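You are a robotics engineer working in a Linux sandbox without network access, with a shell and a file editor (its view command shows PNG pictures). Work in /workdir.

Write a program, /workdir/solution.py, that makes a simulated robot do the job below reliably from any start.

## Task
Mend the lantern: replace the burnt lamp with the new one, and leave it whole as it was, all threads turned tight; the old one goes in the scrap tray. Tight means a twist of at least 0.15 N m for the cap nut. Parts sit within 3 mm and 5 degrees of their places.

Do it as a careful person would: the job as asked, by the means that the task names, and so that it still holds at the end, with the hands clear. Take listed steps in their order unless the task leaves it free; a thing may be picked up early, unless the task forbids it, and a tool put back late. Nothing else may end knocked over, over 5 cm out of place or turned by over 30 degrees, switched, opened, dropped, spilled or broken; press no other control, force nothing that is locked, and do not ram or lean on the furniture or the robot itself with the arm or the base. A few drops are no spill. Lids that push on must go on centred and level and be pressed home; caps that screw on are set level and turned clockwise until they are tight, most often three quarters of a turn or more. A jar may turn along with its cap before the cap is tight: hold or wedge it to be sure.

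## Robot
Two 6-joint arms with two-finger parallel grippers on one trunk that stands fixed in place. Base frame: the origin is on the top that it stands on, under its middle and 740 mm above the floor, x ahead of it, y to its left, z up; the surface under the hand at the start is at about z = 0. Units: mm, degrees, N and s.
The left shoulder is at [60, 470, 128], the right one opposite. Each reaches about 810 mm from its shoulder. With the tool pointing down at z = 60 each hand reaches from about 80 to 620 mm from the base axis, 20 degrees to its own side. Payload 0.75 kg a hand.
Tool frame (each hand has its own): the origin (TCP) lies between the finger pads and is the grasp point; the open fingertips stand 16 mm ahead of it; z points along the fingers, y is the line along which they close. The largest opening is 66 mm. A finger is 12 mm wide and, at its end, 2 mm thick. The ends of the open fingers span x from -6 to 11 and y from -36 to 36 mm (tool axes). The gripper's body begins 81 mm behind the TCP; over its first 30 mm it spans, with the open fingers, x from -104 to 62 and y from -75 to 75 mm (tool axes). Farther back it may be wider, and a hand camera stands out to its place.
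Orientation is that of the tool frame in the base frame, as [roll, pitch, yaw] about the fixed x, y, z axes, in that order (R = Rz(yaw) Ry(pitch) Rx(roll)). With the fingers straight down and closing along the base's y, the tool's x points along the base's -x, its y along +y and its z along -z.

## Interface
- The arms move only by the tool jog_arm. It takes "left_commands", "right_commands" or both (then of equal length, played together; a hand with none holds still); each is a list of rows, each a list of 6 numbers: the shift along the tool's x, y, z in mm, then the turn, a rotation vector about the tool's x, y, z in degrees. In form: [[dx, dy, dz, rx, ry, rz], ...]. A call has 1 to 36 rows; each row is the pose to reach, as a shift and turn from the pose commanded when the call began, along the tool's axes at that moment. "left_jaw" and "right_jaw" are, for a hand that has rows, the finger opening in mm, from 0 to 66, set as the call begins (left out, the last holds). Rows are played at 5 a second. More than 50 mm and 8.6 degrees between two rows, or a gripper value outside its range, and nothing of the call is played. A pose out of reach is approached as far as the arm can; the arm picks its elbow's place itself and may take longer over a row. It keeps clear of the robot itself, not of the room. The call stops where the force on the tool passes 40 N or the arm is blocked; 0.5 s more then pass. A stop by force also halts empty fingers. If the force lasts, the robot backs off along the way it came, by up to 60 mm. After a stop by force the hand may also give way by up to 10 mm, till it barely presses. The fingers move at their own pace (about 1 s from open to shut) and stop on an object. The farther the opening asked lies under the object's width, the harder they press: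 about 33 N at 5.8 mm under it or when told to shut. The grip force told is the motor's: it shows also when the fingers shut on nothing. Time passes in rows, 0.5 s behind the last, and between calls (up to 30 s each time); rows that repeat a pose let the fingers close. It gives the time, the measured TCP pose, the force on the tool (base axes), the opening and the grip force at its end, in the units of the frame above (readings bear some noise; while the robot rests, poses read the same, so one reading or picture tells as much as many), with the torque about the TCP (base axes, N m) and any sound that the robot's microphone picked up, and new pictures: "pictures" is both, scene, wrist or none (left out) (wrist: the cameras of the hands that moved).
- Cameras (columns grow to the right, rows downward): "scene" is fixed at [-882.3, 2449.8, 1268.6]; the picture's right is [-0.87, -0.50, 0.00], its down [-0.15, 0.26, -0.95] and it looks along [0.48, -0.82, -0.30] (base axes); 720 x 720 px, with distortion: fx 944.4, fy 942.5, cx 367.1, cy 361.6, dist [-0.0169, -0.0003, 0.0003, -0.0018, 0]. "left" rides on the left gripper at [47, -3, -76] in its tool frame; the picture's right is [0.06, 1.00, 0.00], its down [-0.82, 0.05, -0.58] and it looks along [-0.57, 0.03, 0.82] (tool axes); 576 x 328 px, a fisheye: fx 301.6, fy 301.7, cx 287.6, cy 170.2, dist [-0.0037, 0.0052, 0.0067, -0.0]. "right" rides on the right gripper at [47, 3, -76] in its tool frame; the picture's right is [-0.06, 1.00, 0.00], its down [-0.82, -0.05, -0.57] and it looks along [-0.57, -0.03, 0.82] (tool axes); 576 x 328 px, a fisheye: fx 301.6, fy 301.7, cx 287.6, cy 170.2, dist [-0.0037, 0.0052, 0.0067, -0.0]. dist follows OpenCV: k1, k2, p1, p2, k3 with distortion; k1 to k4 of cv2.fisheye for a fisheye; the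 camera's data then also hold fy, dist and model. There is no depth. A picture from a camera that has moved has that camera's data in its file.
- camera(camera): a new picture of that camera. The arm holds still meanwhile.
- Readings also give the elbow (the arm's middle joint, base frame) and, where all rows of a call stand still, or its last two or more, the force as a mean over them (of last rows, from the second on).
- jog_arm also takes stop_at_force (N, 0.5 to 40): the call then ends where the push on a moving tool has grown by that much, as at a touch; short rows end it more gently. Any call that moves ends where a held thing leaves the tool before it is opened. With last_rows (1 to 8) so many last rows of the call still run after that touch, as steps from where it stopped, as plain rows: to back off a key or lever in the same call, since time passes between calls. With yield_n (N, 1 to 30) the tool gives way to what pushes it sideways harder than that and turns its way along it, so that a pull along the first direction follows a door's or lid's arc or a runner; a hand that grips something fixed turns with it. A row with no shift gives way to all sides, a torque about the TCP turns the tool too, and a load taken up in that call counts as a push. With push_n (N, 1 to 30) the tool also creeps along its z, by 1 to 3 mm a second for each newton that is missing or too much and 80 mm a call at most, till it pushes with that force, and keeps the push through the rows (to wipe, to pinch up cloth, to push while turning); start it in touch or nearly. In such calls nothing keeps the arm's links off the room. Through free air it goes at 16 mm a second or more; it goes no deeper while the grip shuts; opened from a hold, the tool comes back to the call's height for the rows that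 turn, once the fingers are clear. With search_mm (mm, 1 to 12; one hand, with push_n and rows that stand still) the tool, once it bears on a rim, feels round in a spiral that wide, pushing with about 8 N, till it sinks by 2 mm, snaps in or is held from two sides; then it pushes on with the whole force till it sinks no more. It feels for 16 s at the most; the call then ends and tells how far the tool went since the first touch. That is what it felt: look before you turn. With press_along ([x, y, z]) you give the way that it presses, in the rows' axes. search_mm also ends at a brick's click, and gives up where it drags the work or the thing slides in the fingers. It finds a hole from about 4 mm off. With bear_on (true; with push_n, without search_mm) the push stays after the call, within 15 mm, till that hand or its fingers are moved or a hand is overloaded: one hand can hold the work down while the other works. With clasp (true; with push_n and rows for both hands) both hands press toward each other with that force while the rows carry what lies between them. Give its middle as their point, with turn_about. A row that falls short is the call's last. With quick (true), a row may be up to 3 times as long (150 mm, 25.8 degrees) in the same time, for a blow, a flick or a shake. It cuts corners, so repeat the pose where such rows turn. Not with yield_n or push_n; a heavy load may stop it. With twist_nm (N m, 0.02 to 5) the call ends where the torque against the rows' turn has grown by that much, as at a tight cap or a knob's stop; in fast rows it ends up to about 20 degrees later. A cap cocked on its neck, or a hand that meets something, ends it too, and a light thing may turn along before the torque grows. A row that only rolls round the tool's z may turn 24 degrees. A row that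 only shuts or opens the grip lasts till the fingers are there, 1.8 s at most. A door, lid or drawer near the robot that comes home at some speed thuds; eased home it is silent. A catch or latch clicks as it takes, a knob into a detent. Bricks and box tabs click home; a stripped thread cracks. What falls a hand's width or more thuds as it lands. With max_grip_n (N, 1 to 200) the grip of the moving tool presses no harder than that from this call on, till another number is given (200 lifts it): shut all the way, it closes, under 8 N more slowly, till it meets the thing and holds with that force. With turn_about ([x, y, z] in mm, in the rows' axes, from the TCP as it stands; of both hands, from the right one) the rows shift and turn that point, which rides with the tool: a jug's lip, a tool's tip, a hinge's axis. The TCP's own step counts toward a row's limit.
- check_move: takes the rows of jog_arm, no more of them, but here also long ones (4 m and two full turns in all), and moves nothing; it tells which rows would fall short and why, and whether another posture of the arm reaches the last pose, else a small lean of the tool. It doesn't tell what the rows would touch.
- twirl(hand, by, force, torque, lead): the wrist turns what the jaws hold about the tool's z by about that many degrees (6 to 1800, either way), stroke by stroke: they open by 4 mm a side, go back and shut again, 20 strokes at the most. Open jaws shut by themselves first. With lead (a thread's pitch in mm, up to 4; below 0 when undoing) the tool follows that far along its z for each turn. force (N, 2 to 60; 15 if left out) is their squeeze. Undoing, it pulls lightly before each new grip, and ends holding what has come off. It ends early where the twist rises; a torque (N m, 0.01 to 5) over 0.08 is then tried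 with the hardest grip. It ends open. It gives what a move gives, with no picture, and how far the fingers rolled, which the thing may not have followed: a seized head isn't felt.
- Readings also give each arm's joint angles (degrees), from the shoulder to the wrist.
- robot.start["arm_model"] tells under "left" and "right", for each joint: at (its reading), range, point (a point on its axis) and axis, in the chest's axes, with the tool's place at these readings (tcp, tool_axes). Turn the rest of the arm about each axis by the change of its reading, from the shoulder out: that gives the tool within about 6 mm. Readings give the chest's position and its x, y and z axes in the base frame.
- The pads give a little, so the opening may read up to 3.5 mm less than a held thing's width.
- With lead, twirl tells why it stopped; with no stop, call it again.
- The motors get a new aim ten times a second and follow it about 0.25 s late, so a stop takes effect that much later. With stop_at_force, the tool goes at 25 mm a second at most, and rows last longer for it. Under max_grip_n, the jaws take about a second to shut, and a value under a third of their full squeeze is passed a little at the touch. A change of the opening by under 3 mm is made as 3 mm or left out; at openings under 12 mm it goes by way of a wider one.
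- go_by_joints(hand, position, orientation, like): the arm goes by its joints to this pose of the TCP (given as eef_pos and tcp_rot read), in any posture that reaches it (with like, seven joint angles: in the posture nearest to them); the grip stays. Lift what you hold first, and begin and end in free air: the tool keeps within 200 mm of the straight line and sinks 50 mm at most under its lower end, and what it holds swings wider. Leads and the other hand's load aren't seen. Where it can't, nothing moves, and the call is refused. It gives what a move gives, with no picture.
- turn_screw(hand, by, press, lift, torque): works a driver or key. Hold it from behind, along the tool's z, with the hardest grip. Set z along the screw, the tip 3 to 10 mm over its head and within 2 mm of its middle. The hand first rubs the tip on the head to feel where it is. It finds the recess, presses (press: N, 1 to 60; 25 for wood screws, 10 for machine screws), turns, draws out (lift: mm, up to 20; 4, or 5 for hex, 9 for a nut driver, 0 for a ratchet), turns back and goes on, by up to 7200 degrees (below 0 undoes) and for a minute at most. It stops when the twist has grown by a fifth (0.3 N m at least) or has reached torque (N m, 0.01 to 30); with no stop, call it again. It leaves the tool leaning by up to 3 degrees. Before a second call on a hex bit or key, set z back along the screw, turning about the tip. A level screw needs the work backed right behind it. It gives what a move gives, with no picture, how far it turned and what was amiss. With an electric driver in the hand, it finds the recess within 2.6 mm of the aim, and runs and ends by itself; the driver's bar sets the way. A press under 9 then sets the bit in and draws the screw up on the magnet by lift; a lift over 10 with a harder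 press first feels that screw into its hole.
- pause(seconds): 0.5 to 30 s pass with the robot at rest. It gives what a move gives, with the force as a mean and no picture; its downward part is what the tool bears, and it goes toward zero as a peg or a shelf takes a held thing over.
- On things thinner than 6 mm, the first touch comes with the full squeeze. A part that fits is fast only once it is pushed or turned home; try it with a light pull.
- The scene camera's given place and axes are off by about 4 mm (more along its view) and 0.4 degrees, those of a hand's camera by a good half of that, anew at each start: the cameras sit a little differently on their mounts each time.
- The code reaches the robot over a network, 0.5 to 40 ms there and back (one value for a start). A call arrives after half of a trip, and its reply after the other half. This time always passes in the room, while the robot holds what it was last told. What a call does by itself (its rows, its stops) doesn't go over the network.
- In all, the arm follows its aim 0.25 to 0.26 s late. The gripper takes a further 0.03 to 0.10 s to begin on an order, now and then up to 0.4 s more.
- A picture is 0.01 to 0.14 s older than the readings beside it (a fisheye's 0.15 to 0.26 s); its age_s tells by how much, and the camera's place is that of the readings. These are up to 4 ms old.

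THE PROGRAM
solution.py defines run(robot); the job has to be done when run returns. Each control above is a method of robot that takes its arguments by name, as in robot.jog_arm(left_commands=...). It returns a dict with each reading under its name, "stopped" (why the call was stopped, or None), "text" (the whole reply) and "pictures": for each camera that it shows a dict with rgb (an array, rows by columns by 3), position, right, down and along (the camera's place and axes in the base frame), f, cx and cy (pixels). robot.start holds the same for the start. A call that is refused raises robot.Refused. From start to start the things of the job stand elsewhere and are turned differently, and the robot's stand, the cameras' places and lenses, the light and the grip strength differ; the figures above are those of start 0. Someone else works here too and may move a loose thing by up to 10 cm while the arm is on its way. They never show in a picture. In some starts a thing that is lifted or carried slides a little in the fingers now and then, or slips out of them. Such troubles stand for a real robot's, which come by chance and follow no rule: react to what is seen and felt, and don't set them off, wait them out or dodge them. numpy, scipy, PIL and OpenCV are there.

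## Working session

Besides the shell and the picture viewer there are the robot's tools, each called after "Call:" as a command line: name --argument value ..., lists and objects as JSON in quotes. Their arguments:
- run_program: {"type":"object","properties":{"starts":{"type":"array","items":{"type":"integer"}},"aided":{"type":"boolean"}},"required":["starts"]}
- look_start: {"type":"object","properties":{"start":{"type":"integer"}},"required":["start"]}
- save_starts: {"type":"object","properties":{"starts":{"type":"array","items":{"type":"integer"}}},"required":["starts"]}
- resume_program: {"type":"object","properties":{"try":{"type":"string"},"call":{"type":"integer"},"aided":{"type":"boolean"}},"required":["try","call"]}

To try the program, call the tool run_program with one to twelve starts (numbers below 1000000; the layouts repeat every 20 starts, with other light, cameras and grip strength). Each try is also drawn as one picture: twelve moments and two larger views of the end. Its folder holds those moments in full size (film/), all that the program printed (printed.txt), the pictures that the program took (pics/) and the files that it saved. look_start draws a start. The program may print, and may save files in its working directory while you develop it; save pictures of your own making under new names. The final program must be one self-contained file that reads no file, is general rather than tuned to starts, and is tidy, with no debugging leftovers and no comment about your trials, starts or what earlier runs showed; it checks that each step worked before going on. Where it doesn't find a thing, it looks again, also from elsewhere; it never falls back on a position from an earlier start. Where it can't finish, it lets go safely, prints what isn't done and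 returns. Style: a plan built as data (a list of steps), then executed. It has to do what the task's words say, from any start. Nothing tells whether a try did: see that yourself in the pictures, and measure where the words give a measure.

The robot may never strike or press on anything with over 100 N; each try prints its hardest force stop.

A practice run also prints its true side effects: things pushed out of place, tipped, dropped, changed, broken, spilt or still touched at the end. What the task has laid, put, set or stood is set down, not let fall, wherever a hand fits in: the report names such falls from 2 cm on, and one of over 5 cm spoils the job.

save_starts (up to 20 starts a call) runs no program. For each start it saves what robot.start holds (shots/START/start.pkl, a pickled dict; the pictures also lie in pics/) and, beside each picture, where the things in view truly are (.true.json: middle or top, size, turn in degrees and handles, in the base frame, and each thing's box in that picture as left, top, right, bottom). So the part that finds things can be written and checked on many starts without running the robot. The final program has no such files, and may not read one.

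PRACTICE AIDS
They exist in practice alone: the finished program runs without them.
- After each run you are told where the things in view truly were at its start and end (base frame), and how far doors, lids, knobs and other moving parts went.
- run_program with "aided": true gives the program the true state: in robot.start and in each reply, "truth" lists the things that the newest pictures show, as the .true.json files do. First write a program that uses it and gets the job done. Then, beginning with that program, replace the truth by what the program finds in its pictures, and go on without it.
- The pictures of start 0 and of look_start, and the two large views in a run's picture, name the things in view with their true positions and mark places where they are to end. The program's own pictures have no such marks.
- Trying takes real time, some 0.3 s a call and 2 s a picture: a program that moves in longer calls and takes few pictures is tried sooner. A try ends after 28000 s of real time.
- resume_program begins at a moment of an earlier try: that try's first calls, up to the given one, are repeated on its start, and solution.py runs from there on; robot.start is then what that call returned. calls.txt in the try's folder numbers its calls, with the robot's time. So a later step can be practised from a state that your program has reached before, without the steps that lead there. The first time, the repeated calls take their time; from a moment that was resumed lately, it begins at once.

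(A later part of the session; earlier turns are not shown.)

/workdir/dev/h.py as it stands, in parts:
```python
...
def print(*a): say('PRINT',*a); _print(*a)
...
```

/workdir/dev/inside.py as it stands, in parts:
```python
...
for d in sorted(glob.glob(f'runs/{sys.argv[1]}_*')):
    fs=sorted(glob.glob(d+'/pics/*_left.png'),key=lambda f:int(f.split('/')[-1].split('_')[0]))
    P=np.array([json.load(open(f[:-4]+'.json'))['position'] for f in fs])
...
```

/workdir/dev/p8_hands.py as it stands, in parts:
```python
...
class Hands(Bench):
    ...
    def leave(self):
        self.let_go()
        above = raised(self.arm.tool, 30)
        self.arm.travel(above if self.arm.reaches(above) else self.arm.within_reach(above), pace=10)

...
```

```bash
cd /workdir
ls runs/034_start105/pics | grep left.png | sed 's/_left.png//' | sort -n | awk '$1>520' | tr '\n' ' '; python3 - <<'E'
import pickle
L=pickle.load(open('/workdir/runs/034_start105/log.pkl','rb'))
print()
for i,(n,k,r) in enumerate(L,1):
    if 510<i<660 and r.get('truth'):
        print(i,[(t['name'][:6],t['centre'],t['tilt']) for t in r['truth'] if 'tube' in t['name'] or ('ring' in t['name'] and t['centre'][2]!=65)])
E
python3 dev/dipplot.py 034; python3 - <<'E'
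import numpy as np
np.set_printoptions(precision=2,suppress=True,linewidth=200)
R=np.load('/workdir/tmp/dips.npy')
for r in R[(R[:,-2]==37)]: print(int(r[-1]),'ring',r[:2],'after',r[2:4],'tube',r[4:6],'h %.1f depth %.1f F %.0f'%(r[11],r[6],r[7]))
E
```

```text
527 530 534 538 549 553 564 582 589 593 601 606 610 622 626 643 660 679 682 695 699 708 711 715 720 
514 [('lens t', [290.0, 62.0, 76.0], 0), ('louvre', [289.0, 61.0, 127.0], 1)]
531 [('lens t', [290.0, 62.0, 76.0], 0), ('louvre', [289.0, 62.0, 127.0], 0)]
538 [('lens t', [290.0, 62.0, 117.0], 2), ('louvre', [290.0, 60.0, 141.0], 6)]
542 [('lens t', [400.0, 242.0, 51.0], 4), ('louvre', [401.0, 242.0, 73.0], 10)]
550 [('lens t', [401.0, 246.0, 50.0], 0), ('louvre', [403.0, 246.0, 33.0], 0)]
554 [('lens t', [401.0, 246.0, 50.0], 0), ('louvre', [403.0, 246.0, 33.0], 0)]
558 [('lens t', [401.0, 246.0, 50.0], 0), ('louvre', [403.0, 246.0, 33.0], 0)]
570 [('lens t', [401.0, 246.0, 50.0], 0), ('louvre', [401.0, 245.0, 83.0], 0)]
574 [('lens t', [401.0, 246.0, 50.0], 0), ('louvre', [289.0, 62.0, 146.0], 1)]
590 [('lens t', [401.0, 246.0, 50.0], 0), ('louvre', [290.0, 61.0, 126.0], 1)]
607 [('lens t', [401.0, 246.0, 50.0], 0), ('louvre', [289.0, 62.0, 127.0], 0)]
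625 [('lens t', [401.0, 246.0, 50.0], 0), ('louvre', [290.0, 61.0, 93.0], 0)]
628 [('lens t', [401.0, 246.0, 50.0], 0), ('louvre', [290.0, 61.0, 93.0], 0)]
641 [('lens t', [401.0, 246.0, 50.0], 0), ('louvre', [289.0, 61.0, 140.0], 0)]
645 [('lens t', [399.0, 246.0, 50.0], 0), ('louvre', [397.0, 246.0, 61.0], 4)]
654 [('lens t', [398.0, 244.0, 50.0], 0), ('louvre', [399.0, 243.0, 33.0], 0)]
657 [('lens t', [398.0, 244.0, 50.0], 0), ('louvre', [399.0, 243.0, 33.0], 0)]
84
497 ring [0.2  0.54] after [0.16 0.09] tube [0.56 0.14] h 3.0 depth 2.3 F 2
513 ring [-0.27 -0.77] after [-0.13  0.77] tube [0.56 0.14] h 2.9 depth 6.2 F 1
721 ring [-0.22  0.92] after [-0.32  0.96] tube [-0.02  0.71] h 3.7 depth -0.7 F 14
736 ring [-0.74  0.77] after [-0.74  0.52] tube [-0.02  0.71] h 2.3 depth -0.6 F 13
743 ring [-0.4   1.47] after [-0.45  1.56] tube [-0.02  0.71] h 3.4 depth -0.7 F 15
760 ring [-1.06  0.85] after [-1.    1.14] tube [-0.02  0.71] h 2.2 depth -0.6 F 12
774 ring [-0.84  1.32] after [-0.97  1.4 ] tube [-0.02  0.71] h 2.7 depth -0.7 F 14
779 ring [-0.81  1.67] after [-0.66  1.91] tube [-0.02  0.71] h 5.0 depth -0.8 F 14
792 ring [-0.96  0.1 ] after [-0.9   0.63] tube [-0.02  0.71] h 2.9 depth -0.7 F 12
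809 ring [-1.01  1.34] after [-0.6   1.48] tube [-0.02  0.71] h 2.2 depth -0.7 F 10
826 ring [-1.17  1.18] after [-1.09  1.36] tube [-0.02  0.71] h 1.4 depth -0.8 F 14
843 ring [-0.79  1.84] after [-0.8   2.01] tube [-0.02  0.71] h 1.1 depth -0.7 F 14
898 ring [-0.03  1.31] after [0.04 1.17] tube [-0.11  0.8 ] h 2.3 depth -0.8 F 13
914 ring [-0.42  0.9 ] after [-0.27  0.88] tube [-0.11  0.8 ] h 1.9 depth -0.6 F 15
931 ring [-0.38  1.03] after [-0.07  1.21] tube [-0.11  0.8 ] h 1.8 depth -0.8 F 13
946 ring [-0.3   1.35] after [-0.19  1.42] tube [-0.11  0.8 ] h 2.8 depth -0.7 F 15
963 ring [-0.58  1.08] after [-0.52  1.05] tube [-0.11  0.8 ] h 2.7 depth -0.6 F 16
980 ring [-0.49  1.4 ] after [-0.28  1.62] tube [-0.11  0.8 ] h 2.0 depth -0.9 F 15
994 ring [-0.73  0.01] after [-0.57  0.02] tube [-0.11  0.8 ] h 2.5 depth -0.7 F 11
1011 ring [-0.09  1.46] after [-0.34  1.75] tube [-0.11  0.8 ] h 0.8 depth 7.2 F 2
1172 ring [-0.71  0.24] after [0.56 0.8 ] tube [ 0.34 -0.68] h 3.1 depth 2.3 F 8
1189 ring [-0.67  0.47] after [0.37 0.46] tube [ 0.34 -0.68] h 0.9 depth 1.3 F 10
1203 ring [-0.44  0.58] after [-0.63  0.77] tube [ 0.34 -0.68] h 2.6 depth -0.8 F 12
1216 ring [ 0.12 -0.13] after [ 0.17 -0.13] tube [ 0.34 -0.68] h 2.5 depth 5.7 F 1
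1405 ring [-0.16  1.06] after [-0.11  1.19] tube [0.04 0.43] h 3.0 depth -0.6 F 11
1416 ring [-0.69  0.2 ] after [-0.31 -0.09] tube [0.04 0.43] h 2.9 depth 8.7 F -1
```

```bash
cd /workdir && ls dev && wc -l dev/p*.py && cat dev/mk.sh
```

```text
ba.py
bak025
bak026
bak028
bak030
bak031
d.sh
dipplot.py
dips.sh
dipstat.py
diptrace.py
dry.py
dry_dbg.py
dry_edge.py
dry_fall.py
dry_lay.py
e1.py
e10.py
e11.py
e12.py
e13.py
e14.py
e2.py
e3.py
e4.py
e5.py
e6.py
e7.py
e8.py
e9.py
ex.py
g1.py
g2.py
g3.py
g4.py
g5.py
h.py
inside.py
kin.py
lib0.py
loopstat.py
mk.sh
mont.py
n1.py
neg.py
off.py
old
p1_geom.py
p2_view.py
p3_arm.py
p4_eye.py
p5_world.py
p6_search.py
p7_bench.py
p8_hands.py
p9_job.py
raw.py
sc.py
seq.py
slides.py
sub.py
sum.py
t_guess.py
t_holes.py
v.py
x_act.py
x_dbg.py
x_loop.py
x_model.py
yaws.py
  196 dev/p1_geom.py
  150 dev/p2_view.py
  349 dev/p3_arm.py
   69 dev/p4_eye.py
  157 dev/p5_world.py
  116 dev/p6_search.py
  322 dev/p7_bench.py
  302 dev/p8_hands.py
  158 dev/p9_job.py
 1819 total
# sh dev/mk.sh ['python lines']  -> practice build with the logging harness;  sh dev/mk.sh final -> the final file
cd /workdir; cat dev/p[1-9]_*.py > solution.py
if [ "$1" != final ]; then cat dev/h.py >> solution.py; echo "$1" >> solution.py; fi
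python3 -c "compile(open('solution.py').read(),'s','exec')"; wc -l solution.py
```

```bash
cd /workdir && cat dev/p9_job.py
```

```text
# ---------------------------------------------------------------- the job


class Job(Hands):
    """The steps of the plan. Each begins by looking, so it can be tried again, and ends by checking."""

    def make_room(self):
        self.helper.travel(pointing(250, -420, 280))

    def take_off(self, name):
        part = self.parts[name]
        for _ in range(REGRIPS):
            self.find(part)
            if tilt_of(part.place) < 5 and part.place[2, 3] < MAT + 3:
                return
            self.pick(part)
            self.store()
        raise Trouble(f"the {name} does not stand on the mat")

    def is_scrapped(self, lamp):
        return filled_share(self.find_tray(), self.tray) > 0.03 and not lamp.is_fast

    def scrap(self, name):
        lamp = self.parts[name]
        if self.is_scrapped(lamp):
            return
        self.find(lamp)
        if np.abs(carry(inverse(self.tray.place), lamp.middle)).max() < 45:
            return
        self.pick(lamp)
        self.cross(raised(self.over_tray(), 25))
        if not self.look({self.tray: self.tray.doubt(2, 0.5, 0.5, 1)})[1]:
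            self.find_tray()
        self.set_down(self.over_tray())
        self.forget(lamp)
        if not self.is_scrapped(lamp):
            raise Trouble(f"the {name} is not to be seen in the tray")

    def push_in(self, name):
        lamp = self.parts[name]
        if not lamp.is_fast:
            self.inspect(lamp)
            self.fetch(lamp)
            self.arm.heard = ""
            self.insert()
            self.push_home(lamp)
            self.leave()
        lamp.place = self.seat_of(lamp)
        if not self.inspect(lamp) or not self.is_seated(lamp):
            raise Trouble(f"the {name} does not sit right")

    def sits_right(self, part):
        """A faint match is not trusted till pictures from two more sides bear it out."""
        score = self.inspect(part)
        if 0 < score < 0.6:
            self.forget(part)
            self.find(part)
        return score > 0 and self.is_seated(part)

    def put_on(self, name):
        part = self.parts[name]
        if self.sits_right(part):
            return
        self.fetch(part)
        self.insert()
        self.arm.press(-6 * UP)
        self.leave()
        if not self.sits_right(part):
            raise Trouble(f"the {name} does not sit right")

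    def screw_on(self, name):
        nut = self.parts[name]
        if self.inspect(nut) and self.is_on_rod(nut):
            turns = self.turns_up(nut)
            self.approach(nut, roll=STROKE)
            self.close_on(nut)
        else:
            self.fetch(nut)
            self.insert()
            self.held, turns = None, THREAD
        twist = self.run_down(nut, turns)
        self.leave()
        if not self.inspect(nut) or twist < TIGHT_ENOUGH:
            raise Trouble(f"the {name} is not tight")
        if self.turns_up(nut) > 2:
            self.take_off(name)
            raise Trouble(f"the {name} jammed before it was down")

    def recover(self):
        """After a step that went wrong: put down what is still held, and get the hands clear."""
        if not self.arm.sightings:
            return
        self.arm.relax()
        if self.is_helping:
            self.release_lantern()
        part = self.held
        if part and self.has_load():
            self.scene()
            self.carry_off(part)
            self.store()
        else:
            self.leave()
            if part:
                self.forget(part)
        self.work_with("left")

    def stand_back(self):
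        self.recover()
        if self.arm.sightings:
            self.rest("left")


PLAN = [
    ("make room for the left hand", Job.make_room),
    ("find the lantern", Job.find_lantern, "left"),
    ("show it to the right hand", Job.find_lantern, "right"),
    ("find the scrap tray", Job.find_tray),
    ("take the left nut off", Job.take_off, "left nut"),
    ("take the right nut off", Job.take_off, "right nut"),
    ("take the hood off", Job.take_off, "hood"),
    ("take the upper ring off", Job.take_off, "upper ring"),
    ("take the tube out", Job.take_off, "tube"),
    ("lay the burnt lamp in the scrap tray", Job.scrap, "burnt lamp"),
    ("push the new lamp in", Job.push_in, "new lamp"),
    ("put the tube back", Job.put_on, "tube"),
    ("put the upper ring back", Job.put_on, "upper ring"),
    ("put the hood back", Job.put_on, "hood"),
    ("screw the left nut tight", Job.screw_on, "left nut"),
    ("screw the right nut tight", Job.screw_on, "right nut"),
    ("see that the burnt lamp is still in the tray", Job.scrap, "burnt lamp"),
    ("take the hand clear", Job.rest, "left"),
]
ATTEMPTS = 8


def carry_out(job, robot, text, action, *arguments):
    """Try one step of the plan till it has worked; tells whether it has."""
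    for attempt in range(ATTEMPTS):
        try:
            if attempt:
                job.recover()
            action(job, *arguments)
            return True
        except (Trouble, robot.Refused, np.linalg.LinAlgError, cv2.error) as trouble:
            print(f"{text}: {trouble}")
    return False


def run(robot):
    job = Job(robot)
    for number, step in enumerate(PLAN):
        if not carry_out(job, robot, *step):
            carry_out(job, robot, "let go safely", Job.stand_back)
            print("Not done:", "; ".join(text for text, *_ in PLAN[number:]))
            return
    print("The lantern is mended.")
```

```bash
cd /workdir && cat dev/p8_hands.py
```

```text
# ---------------------------------------------------------------- handling the parts

STORE_SPOTS = [(x, y) for x in range(-70, 171, 30) for y in range(-230, 381, 30)]
SPARE, HANDOVER = (150, 90), (0, -175)  # spots of the mat for a change of grip, and of hands
NUDGES = [(0, 0), (0, -0.7), (0, 0), (0.7, -0.3), (-0.7, -0.3), (0, 0.8), (0, -1.5), (1.1, 0.6), (-1.1, 0.6), (0, 1.8)]
REGRIPS = 5
STROKE = 165.0  # the wrist rolls this far to either side
TIGHT, TIGHT_ENOUGH = 0.28, 0.18  # N m over the twist of a running nut


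class Hands(Bench):
    """The left arm does the work; the right one holds the lantern down while the lamp is pulled."""

    @property
    def slant(self):
        """The angle between the fingers and the held part's axis."""
        return 180 - tilt_of(self.grip)

    def grips(self, part, heading=HEADING):
        """Rated poses of the tool that hold the part."""
        place = part.place
        if part.is_round and tilt_of(place) < 30:
            place = place @ upright(yaw=-yaw_of(place))
        options = self.rated([place @ grip for grip in part.top_grips()], 0, heading)
        for slant in (25, 35, 45, 55, 80, 90, 110, 135):
            options += self.rated([place @ grip for grip in part.side_grips(slant)], 20 + abs(slant - 45) / 5)
        return options + self.rated([place @ grip for grip in part.end_grips()], 38)

    def approach(self, part, heading=HEADING, roll=None):
        """Bring the open fingers round the part, after a last look from close by."""
        arm, jaw = self.arm, min(66, part.width + 11)
        target = self.choose(self.grips(part, heading), part.width + 6, part)
        hold = inverse(part.place) @ target
        if not self.is_on_lantern(part):
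            self.misses.append(target)
        self.cross(backed(target, 42), jaw=jaw)
        if not self.is_on_lantern(part) and not self.look({part: part.doubt(3, 0.2, 0.5, 5)})[1]:
            raise Trouble(f"the {part.name} has been moved")
        target = part.place @ hold
        if roll is not None:
            arm.roll_to(roll)
            target = pointing(*target[:3, 3], heading_of(arm.tool))
        arm.travel(backed(target, 22), pace=12)
        arm.settle(backed(target, 22), across=1.5, along=3)
        arm.feel_to(target, pace=5)
        arm.settle(target, across=0.7)

    def close_on(self, part):
        self.arm.grip(0)
        if not part.width - 3.5 < self.arm.opening < part.width + 2:
            raise Trouble(f"the fingers missed the {part.name}")

    def let_go(self):
        self.arm.relax()
        self.scene()
        self.held = None
        if self.arm.is_gripping:
            self.arm.grip(min(66, self.arm.opening + 11))
        self.arm.in_free_air()

    def leave(self):
        self.let_go()
        above = raised(self.arm.tool, 30)
        self.arm.travel(above if self.arm.reaches(above) else self.arm.within_reach(above), pace=10)

    def carry_off(self, part):
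        """Draw the gripped part straight up till it is free; if it is stuck, let it down again."""
        arm, before = self.arm, self.arm.tool
        self.held, self.grip = part, inverse(before) @ part.place
        if self.slant < 15:
            self.misses = []
        arm.travel(raised(before, 10 + max(gap for gap, _ in part.entries)), pace=5)
        if arm.upward_force < -12 and length(part.middle[:2]) < 60:
            arm.travel(before, pace=3)
            self.let_go()
            part.is_fast = "lamp" in part.name
            raise Trouble(f"the {part.name} is stuck")
        self.see_held()

    def pick(self, part):
        if self.is_on_rod(part):
            self.unscrew(part)
        elif part.is_fast:
            self.pull_out(part)
        else:
            if part.middle[1] < 0 and self.best_of(self.grips(part), part.width + 6, part) is None:
                self.pass_on(part)
            self.lift(part)

    def lift(self, part):
        self.approach(part)
        self.close_on(part)
        self.carry_off(part)

    def pass_on(self, part):
        """The helper puts a part that has fallen to its side where the left hand can take it."""
        self.work_with("right")
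        self.find(part)
        self.lift(part)
        self.store()
        self.work_with("left")
        self.find(part)

    def fetch(self, part):
        """Get the part into the hand, straight by its top; one that has fallen over is stood up first."""
        for _ in range(REGRIPS):
            self.find(part)
            self.pick(part)
            if self.slant < 15:
                return
            self.store()
        raise Trouble(f"the {part.name} does not stand up")

    def placings(self, place, step, drawback=0.0):
        """Rated poses of the tool that put the held part at this place, turned about its axis by such steps."""
        return self.rated([place @ upright(yaw=yaw) @ inverse(self.grip) for yaw in range(0, 360, step)], drawback)

    def set_down(self, tool):
        """Carry the part to where this pose of the tool sets it down, and leave it there."""
        place = tool @ self.grip
        self.cross(raised(tool, 25))
        self.see_held()
        tool = place @ inverse(self.grip)
        self.arm.travel(raised(tool, 8), raised(tool, -3), pace=4)
        self.leave()

    def store(self):
        """Set the held part on a free spot of the mat: upright, or else lying with its top toward the arm."""
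        part, points, options = self.held, self.obstacles(), []
        home = HANDOVER if self.arm is self.helper else SPARE if self.slant > 15 else part.store
        spots = sorted([home, *STORE_SPOTS], key=lambda spot: length(np.subtract(spot, home)))
        taken = points[points[:, 2] > MAT + 1, :2]
        free = [spot for spot in spots if length(taken - spot).min() > max(part.radius, part.height / 2) + 10]
        for rank, spot in enumerate(free[:6] + free[6:40:4]):
            x, y = spot - self.arms["left"].shoulder[:2]
            outward = np.degrees(np.arctan2(y, x))
            for askew in (0,) if self.slant < 65 else (-30, 30, -90, 90):
                place = upright(*spot, MAT) @ (part.lying(outward + 180 + askew) if askew else np.eye(4))
                next_grip = pointing(*spot, MAT + 18, outward + askew, 45)
                cramped = home is not part.store and clearance(next_grip, 40, points) < 5
                options += self.placings(place, 15, 2 * np.sqrt(rank) + 20 * cramped + abs(askew) / 8)
        tool = self.choose(options, min(66, self.arm.opening + 11))
        place = tool @ self.grip
        self.set_down(tool)
        part.place = upright(*(part.place - place)[:2, 3]) @ place

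    def over_tray(self):
        """The pose of the tool that lays the held lamp on the floor of the tray."""
        lamp, options = self.held, []
        for lean in (-60, -50, -40, 0, 20, 40, 50, 60, 70):
            for yaw in range(-180, 180, 15):
                place = pointing(0, 0, 0, yaw, lean) @ self.grip
                underside = np.r_[carry(place, 0.58 * lamp.height * UP)[:2], carry(place, lamp.points)[:, 2].min()]
                place = pose(carry(self.tray.place, TRAY_FLOOR * UP) - underside) @ place
                steepness = max(0, abs(tilt_of(place) - 90) - 45)
                options += self.rated([place @ inverse(self.grip)], abs(abs(lean) - 52) / 10 + steepness / 3)
        return self.choose(options, 33)

    def insert(self):
        """Lower the held part onto its seat. At each entry it is lined up in the air and dipped in."""
        arm, part = self.arm, self.held
        goal = self.choose(self.placings(self.seat_of(part), 15 if part.is_round else 180), arm.opening + 5) @ self.grip
        self.cross(raised(goal @ inverse(self.grip), part.entries[0][0] + 14))
        for gap, name in part.entries:
            aside = np.clip(self.off_seat(self.parts[name])[:2], -1.5, 1.5)
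            for nudge in NUDGES:
                self.see_held()
                entry = upright(*(aside + nudge), gap) @ goal @ inverse(self.grip)
                depth = arm.dip_through(entry, self.grip[:3, 3])
                caught = gap > 12 and arm.upward_force > 4  # on one side, so that it tips in the fingers
                if depth > (5 if caught else 2.5):
                    break
                arm.travel(raised(entry, 10), pace=5)
            else:
                raise Trouble(f"the {part.name} does not go onto the {name}")
        rest = raised(entry, THREAD - gap if part.shapes is NUT else -gap)
        arm.feel_to(raised(rest, -2), pace=4)
        if arm.tool[2, 3] > rest[2, 3] + 5.5:
            raise Trouble(f"the {part.name} does not go down")

    # -- the nuts

    def turns_up(self, nut):
        """By how many turns, at least, the nut stands over its seat."""
        return np.clip(self.off_seat(nut)[2] - 1.3, 0, THREAD)

    def is_on_rod(self, part):
        return part.shapes is NUT and self.is_on_lantern(part) and length(self.off_seat(part)[:2]) < 5

    def regrip(self, nut, roll):
        arm = self.arm
        self.let_go()
        arm.roll_to(roll)
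        arm.settle(pointing(*carry(nut.place, nut.hold * UP), heading_of(arm.tool)), across=0.8)
        self.close_on(nut)

    def unscrew(self, nut):
        arm, seat = self.arm, self.seat_of(nut)
        turns = self.turns_up(nut)
        nut.place = upright(*carry(nut.place, 18 * UP)[:2], seat[2, 3] + turns)
        self.approach(nut, roll=-STROKE)
        self.close_on(nut)
        while True:
            arm.roll_to(STROKE)
            turns += 2 * STROKE / 360
            nut.place[2, 3] = seat[2, 3] + min(turns, THREAD)
            before = arm.tool
            if turns > THREAD + 0.25 and arm.tug():
                nut.place = arm.tool @ inverse(before) @ nut.place
                return self.carry_off(nut)
            if turns > THREAD + 2.5:
                raise Trouble(f"the {nut.name} does not come off")
            self.regrip(nut, -STROKE)

    def run_down(self, nut, turns):
        """Turn the gripped nut clockwise, at last in short steps, till it is tight; gives the twist that it took."""
        arm, seat = self.arm, self.seat_of(nut)
        running, twist, slips = [0.05], 0.0, 0
        arm.press(-4 * UP)
        anchor = arm.tool[:2, 3]
        while twist < TIGHT and turns > -2.5:
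            nut.place = raised(seat, max(turns, 0))
            slipping = length(arm.tool[:2, 3] - anchor) > 1.5
            slips += slipping
            if slips > 2:
                break
            if slipping or arm.command[5] < 1 - STROKE:
                self.regrip(nut, STROKE)
                arm.press(-4 * UP)
                anchor = arm.tool[:2, 3]
            step = min(4 if twist > 0.07 else max(14, (turns - 0.3) * 360), arm.command[5] + STROKE)
            reply = arm.roll_to(arm.command[5] - step, **({"twist_nm": 0.2} if step > 14 else {}))
            turns = 0 if reply["stopped"] else turns - step / 360
            felt = arm.twist - np.median(running)
            if felt < 0.07 and twist < 0.12:
                running.append(arm.twist)
                twist, anchor = felt, arm.tool[:2, 3]
            else:
                twist = max(twist, felt)
        return twist

    # -- the lamps

    def hold_lantern(self):
        """The helper takes the lower ring by its near sleeve."""
        helper = self.helper
        self.rest("left")
        self.is_helping = True
        helper.travel(pointing(0, -200, 200, 90, 30), pointing(0, -130, 135, 90, 30), jaw=66)
        self.take_bearings(helper, helper.picture(), NEAR)
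        target = self.base.place @ pointing(0, -54, 81, 90, 50)
        helper.travel(backed(target, 55), backed(target, 30), jaw=30)
        self.take_bearings(helper, helper.picture(), NEAR)
        helper.travel(target, pace=8)
        helper.settle(target, across=1.2, along=2)
        helper.grip(0)
        if not 10 < helper.opening < 16:
            raise Trouble("the right hand missed the lantern")

    def release_lantern(self):
        helper = self.helper
        helper.relax()
        helper.grip(30)
        helper.in_free_air()
        if length(helper.tool[:2, 3]) < 100:
            helper.travel(backed(helper.tool, 50), pace=15)
        helper.travel(pointing(0, -200, 200, 90, 30))
        self.rest("right")
        self.is_helping = False

    def pull_out(self, lamp):
        arm = self.arm
        self.hold_lantern()
        self.approach(lamp, heading=45)
        self.close_on(lamp)
        self.helper.press((0, 13, -20))
        before, step, arm.heard = arm.tool, arm.lift_by(20) / 20, ""
        for _ in range(10):
            arm.ease_to(arm.command + 2.5 * step)
            if "pop" in arm.heard or (arm.tool[2, 3] > before[2, 3] + 8 and arm.upward_force > -7.5):
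                break
        else:
            raise Trouble(f"the {lamp.name} does not come out")
        self.held, self.grip, lamp.is_fast = lamp, inverse(before) @ lamp.place, False
        arm.in_free_air()
        arm.travel(raised(before, 25), pace=6)
        self.release_lantern()
        self.see_held()

    def push_home(self, lamp):
        arm = self.arm
        for force in range(6, 37, 5):
            arm.press(-force * UP)
            if "snap" in arm.heard:
                break
        else:
            arm.relax()
            if arm.tug():
                raise Trouble(f"the {lamp.name} does not snap in")
        lamp.is_fast = True
```

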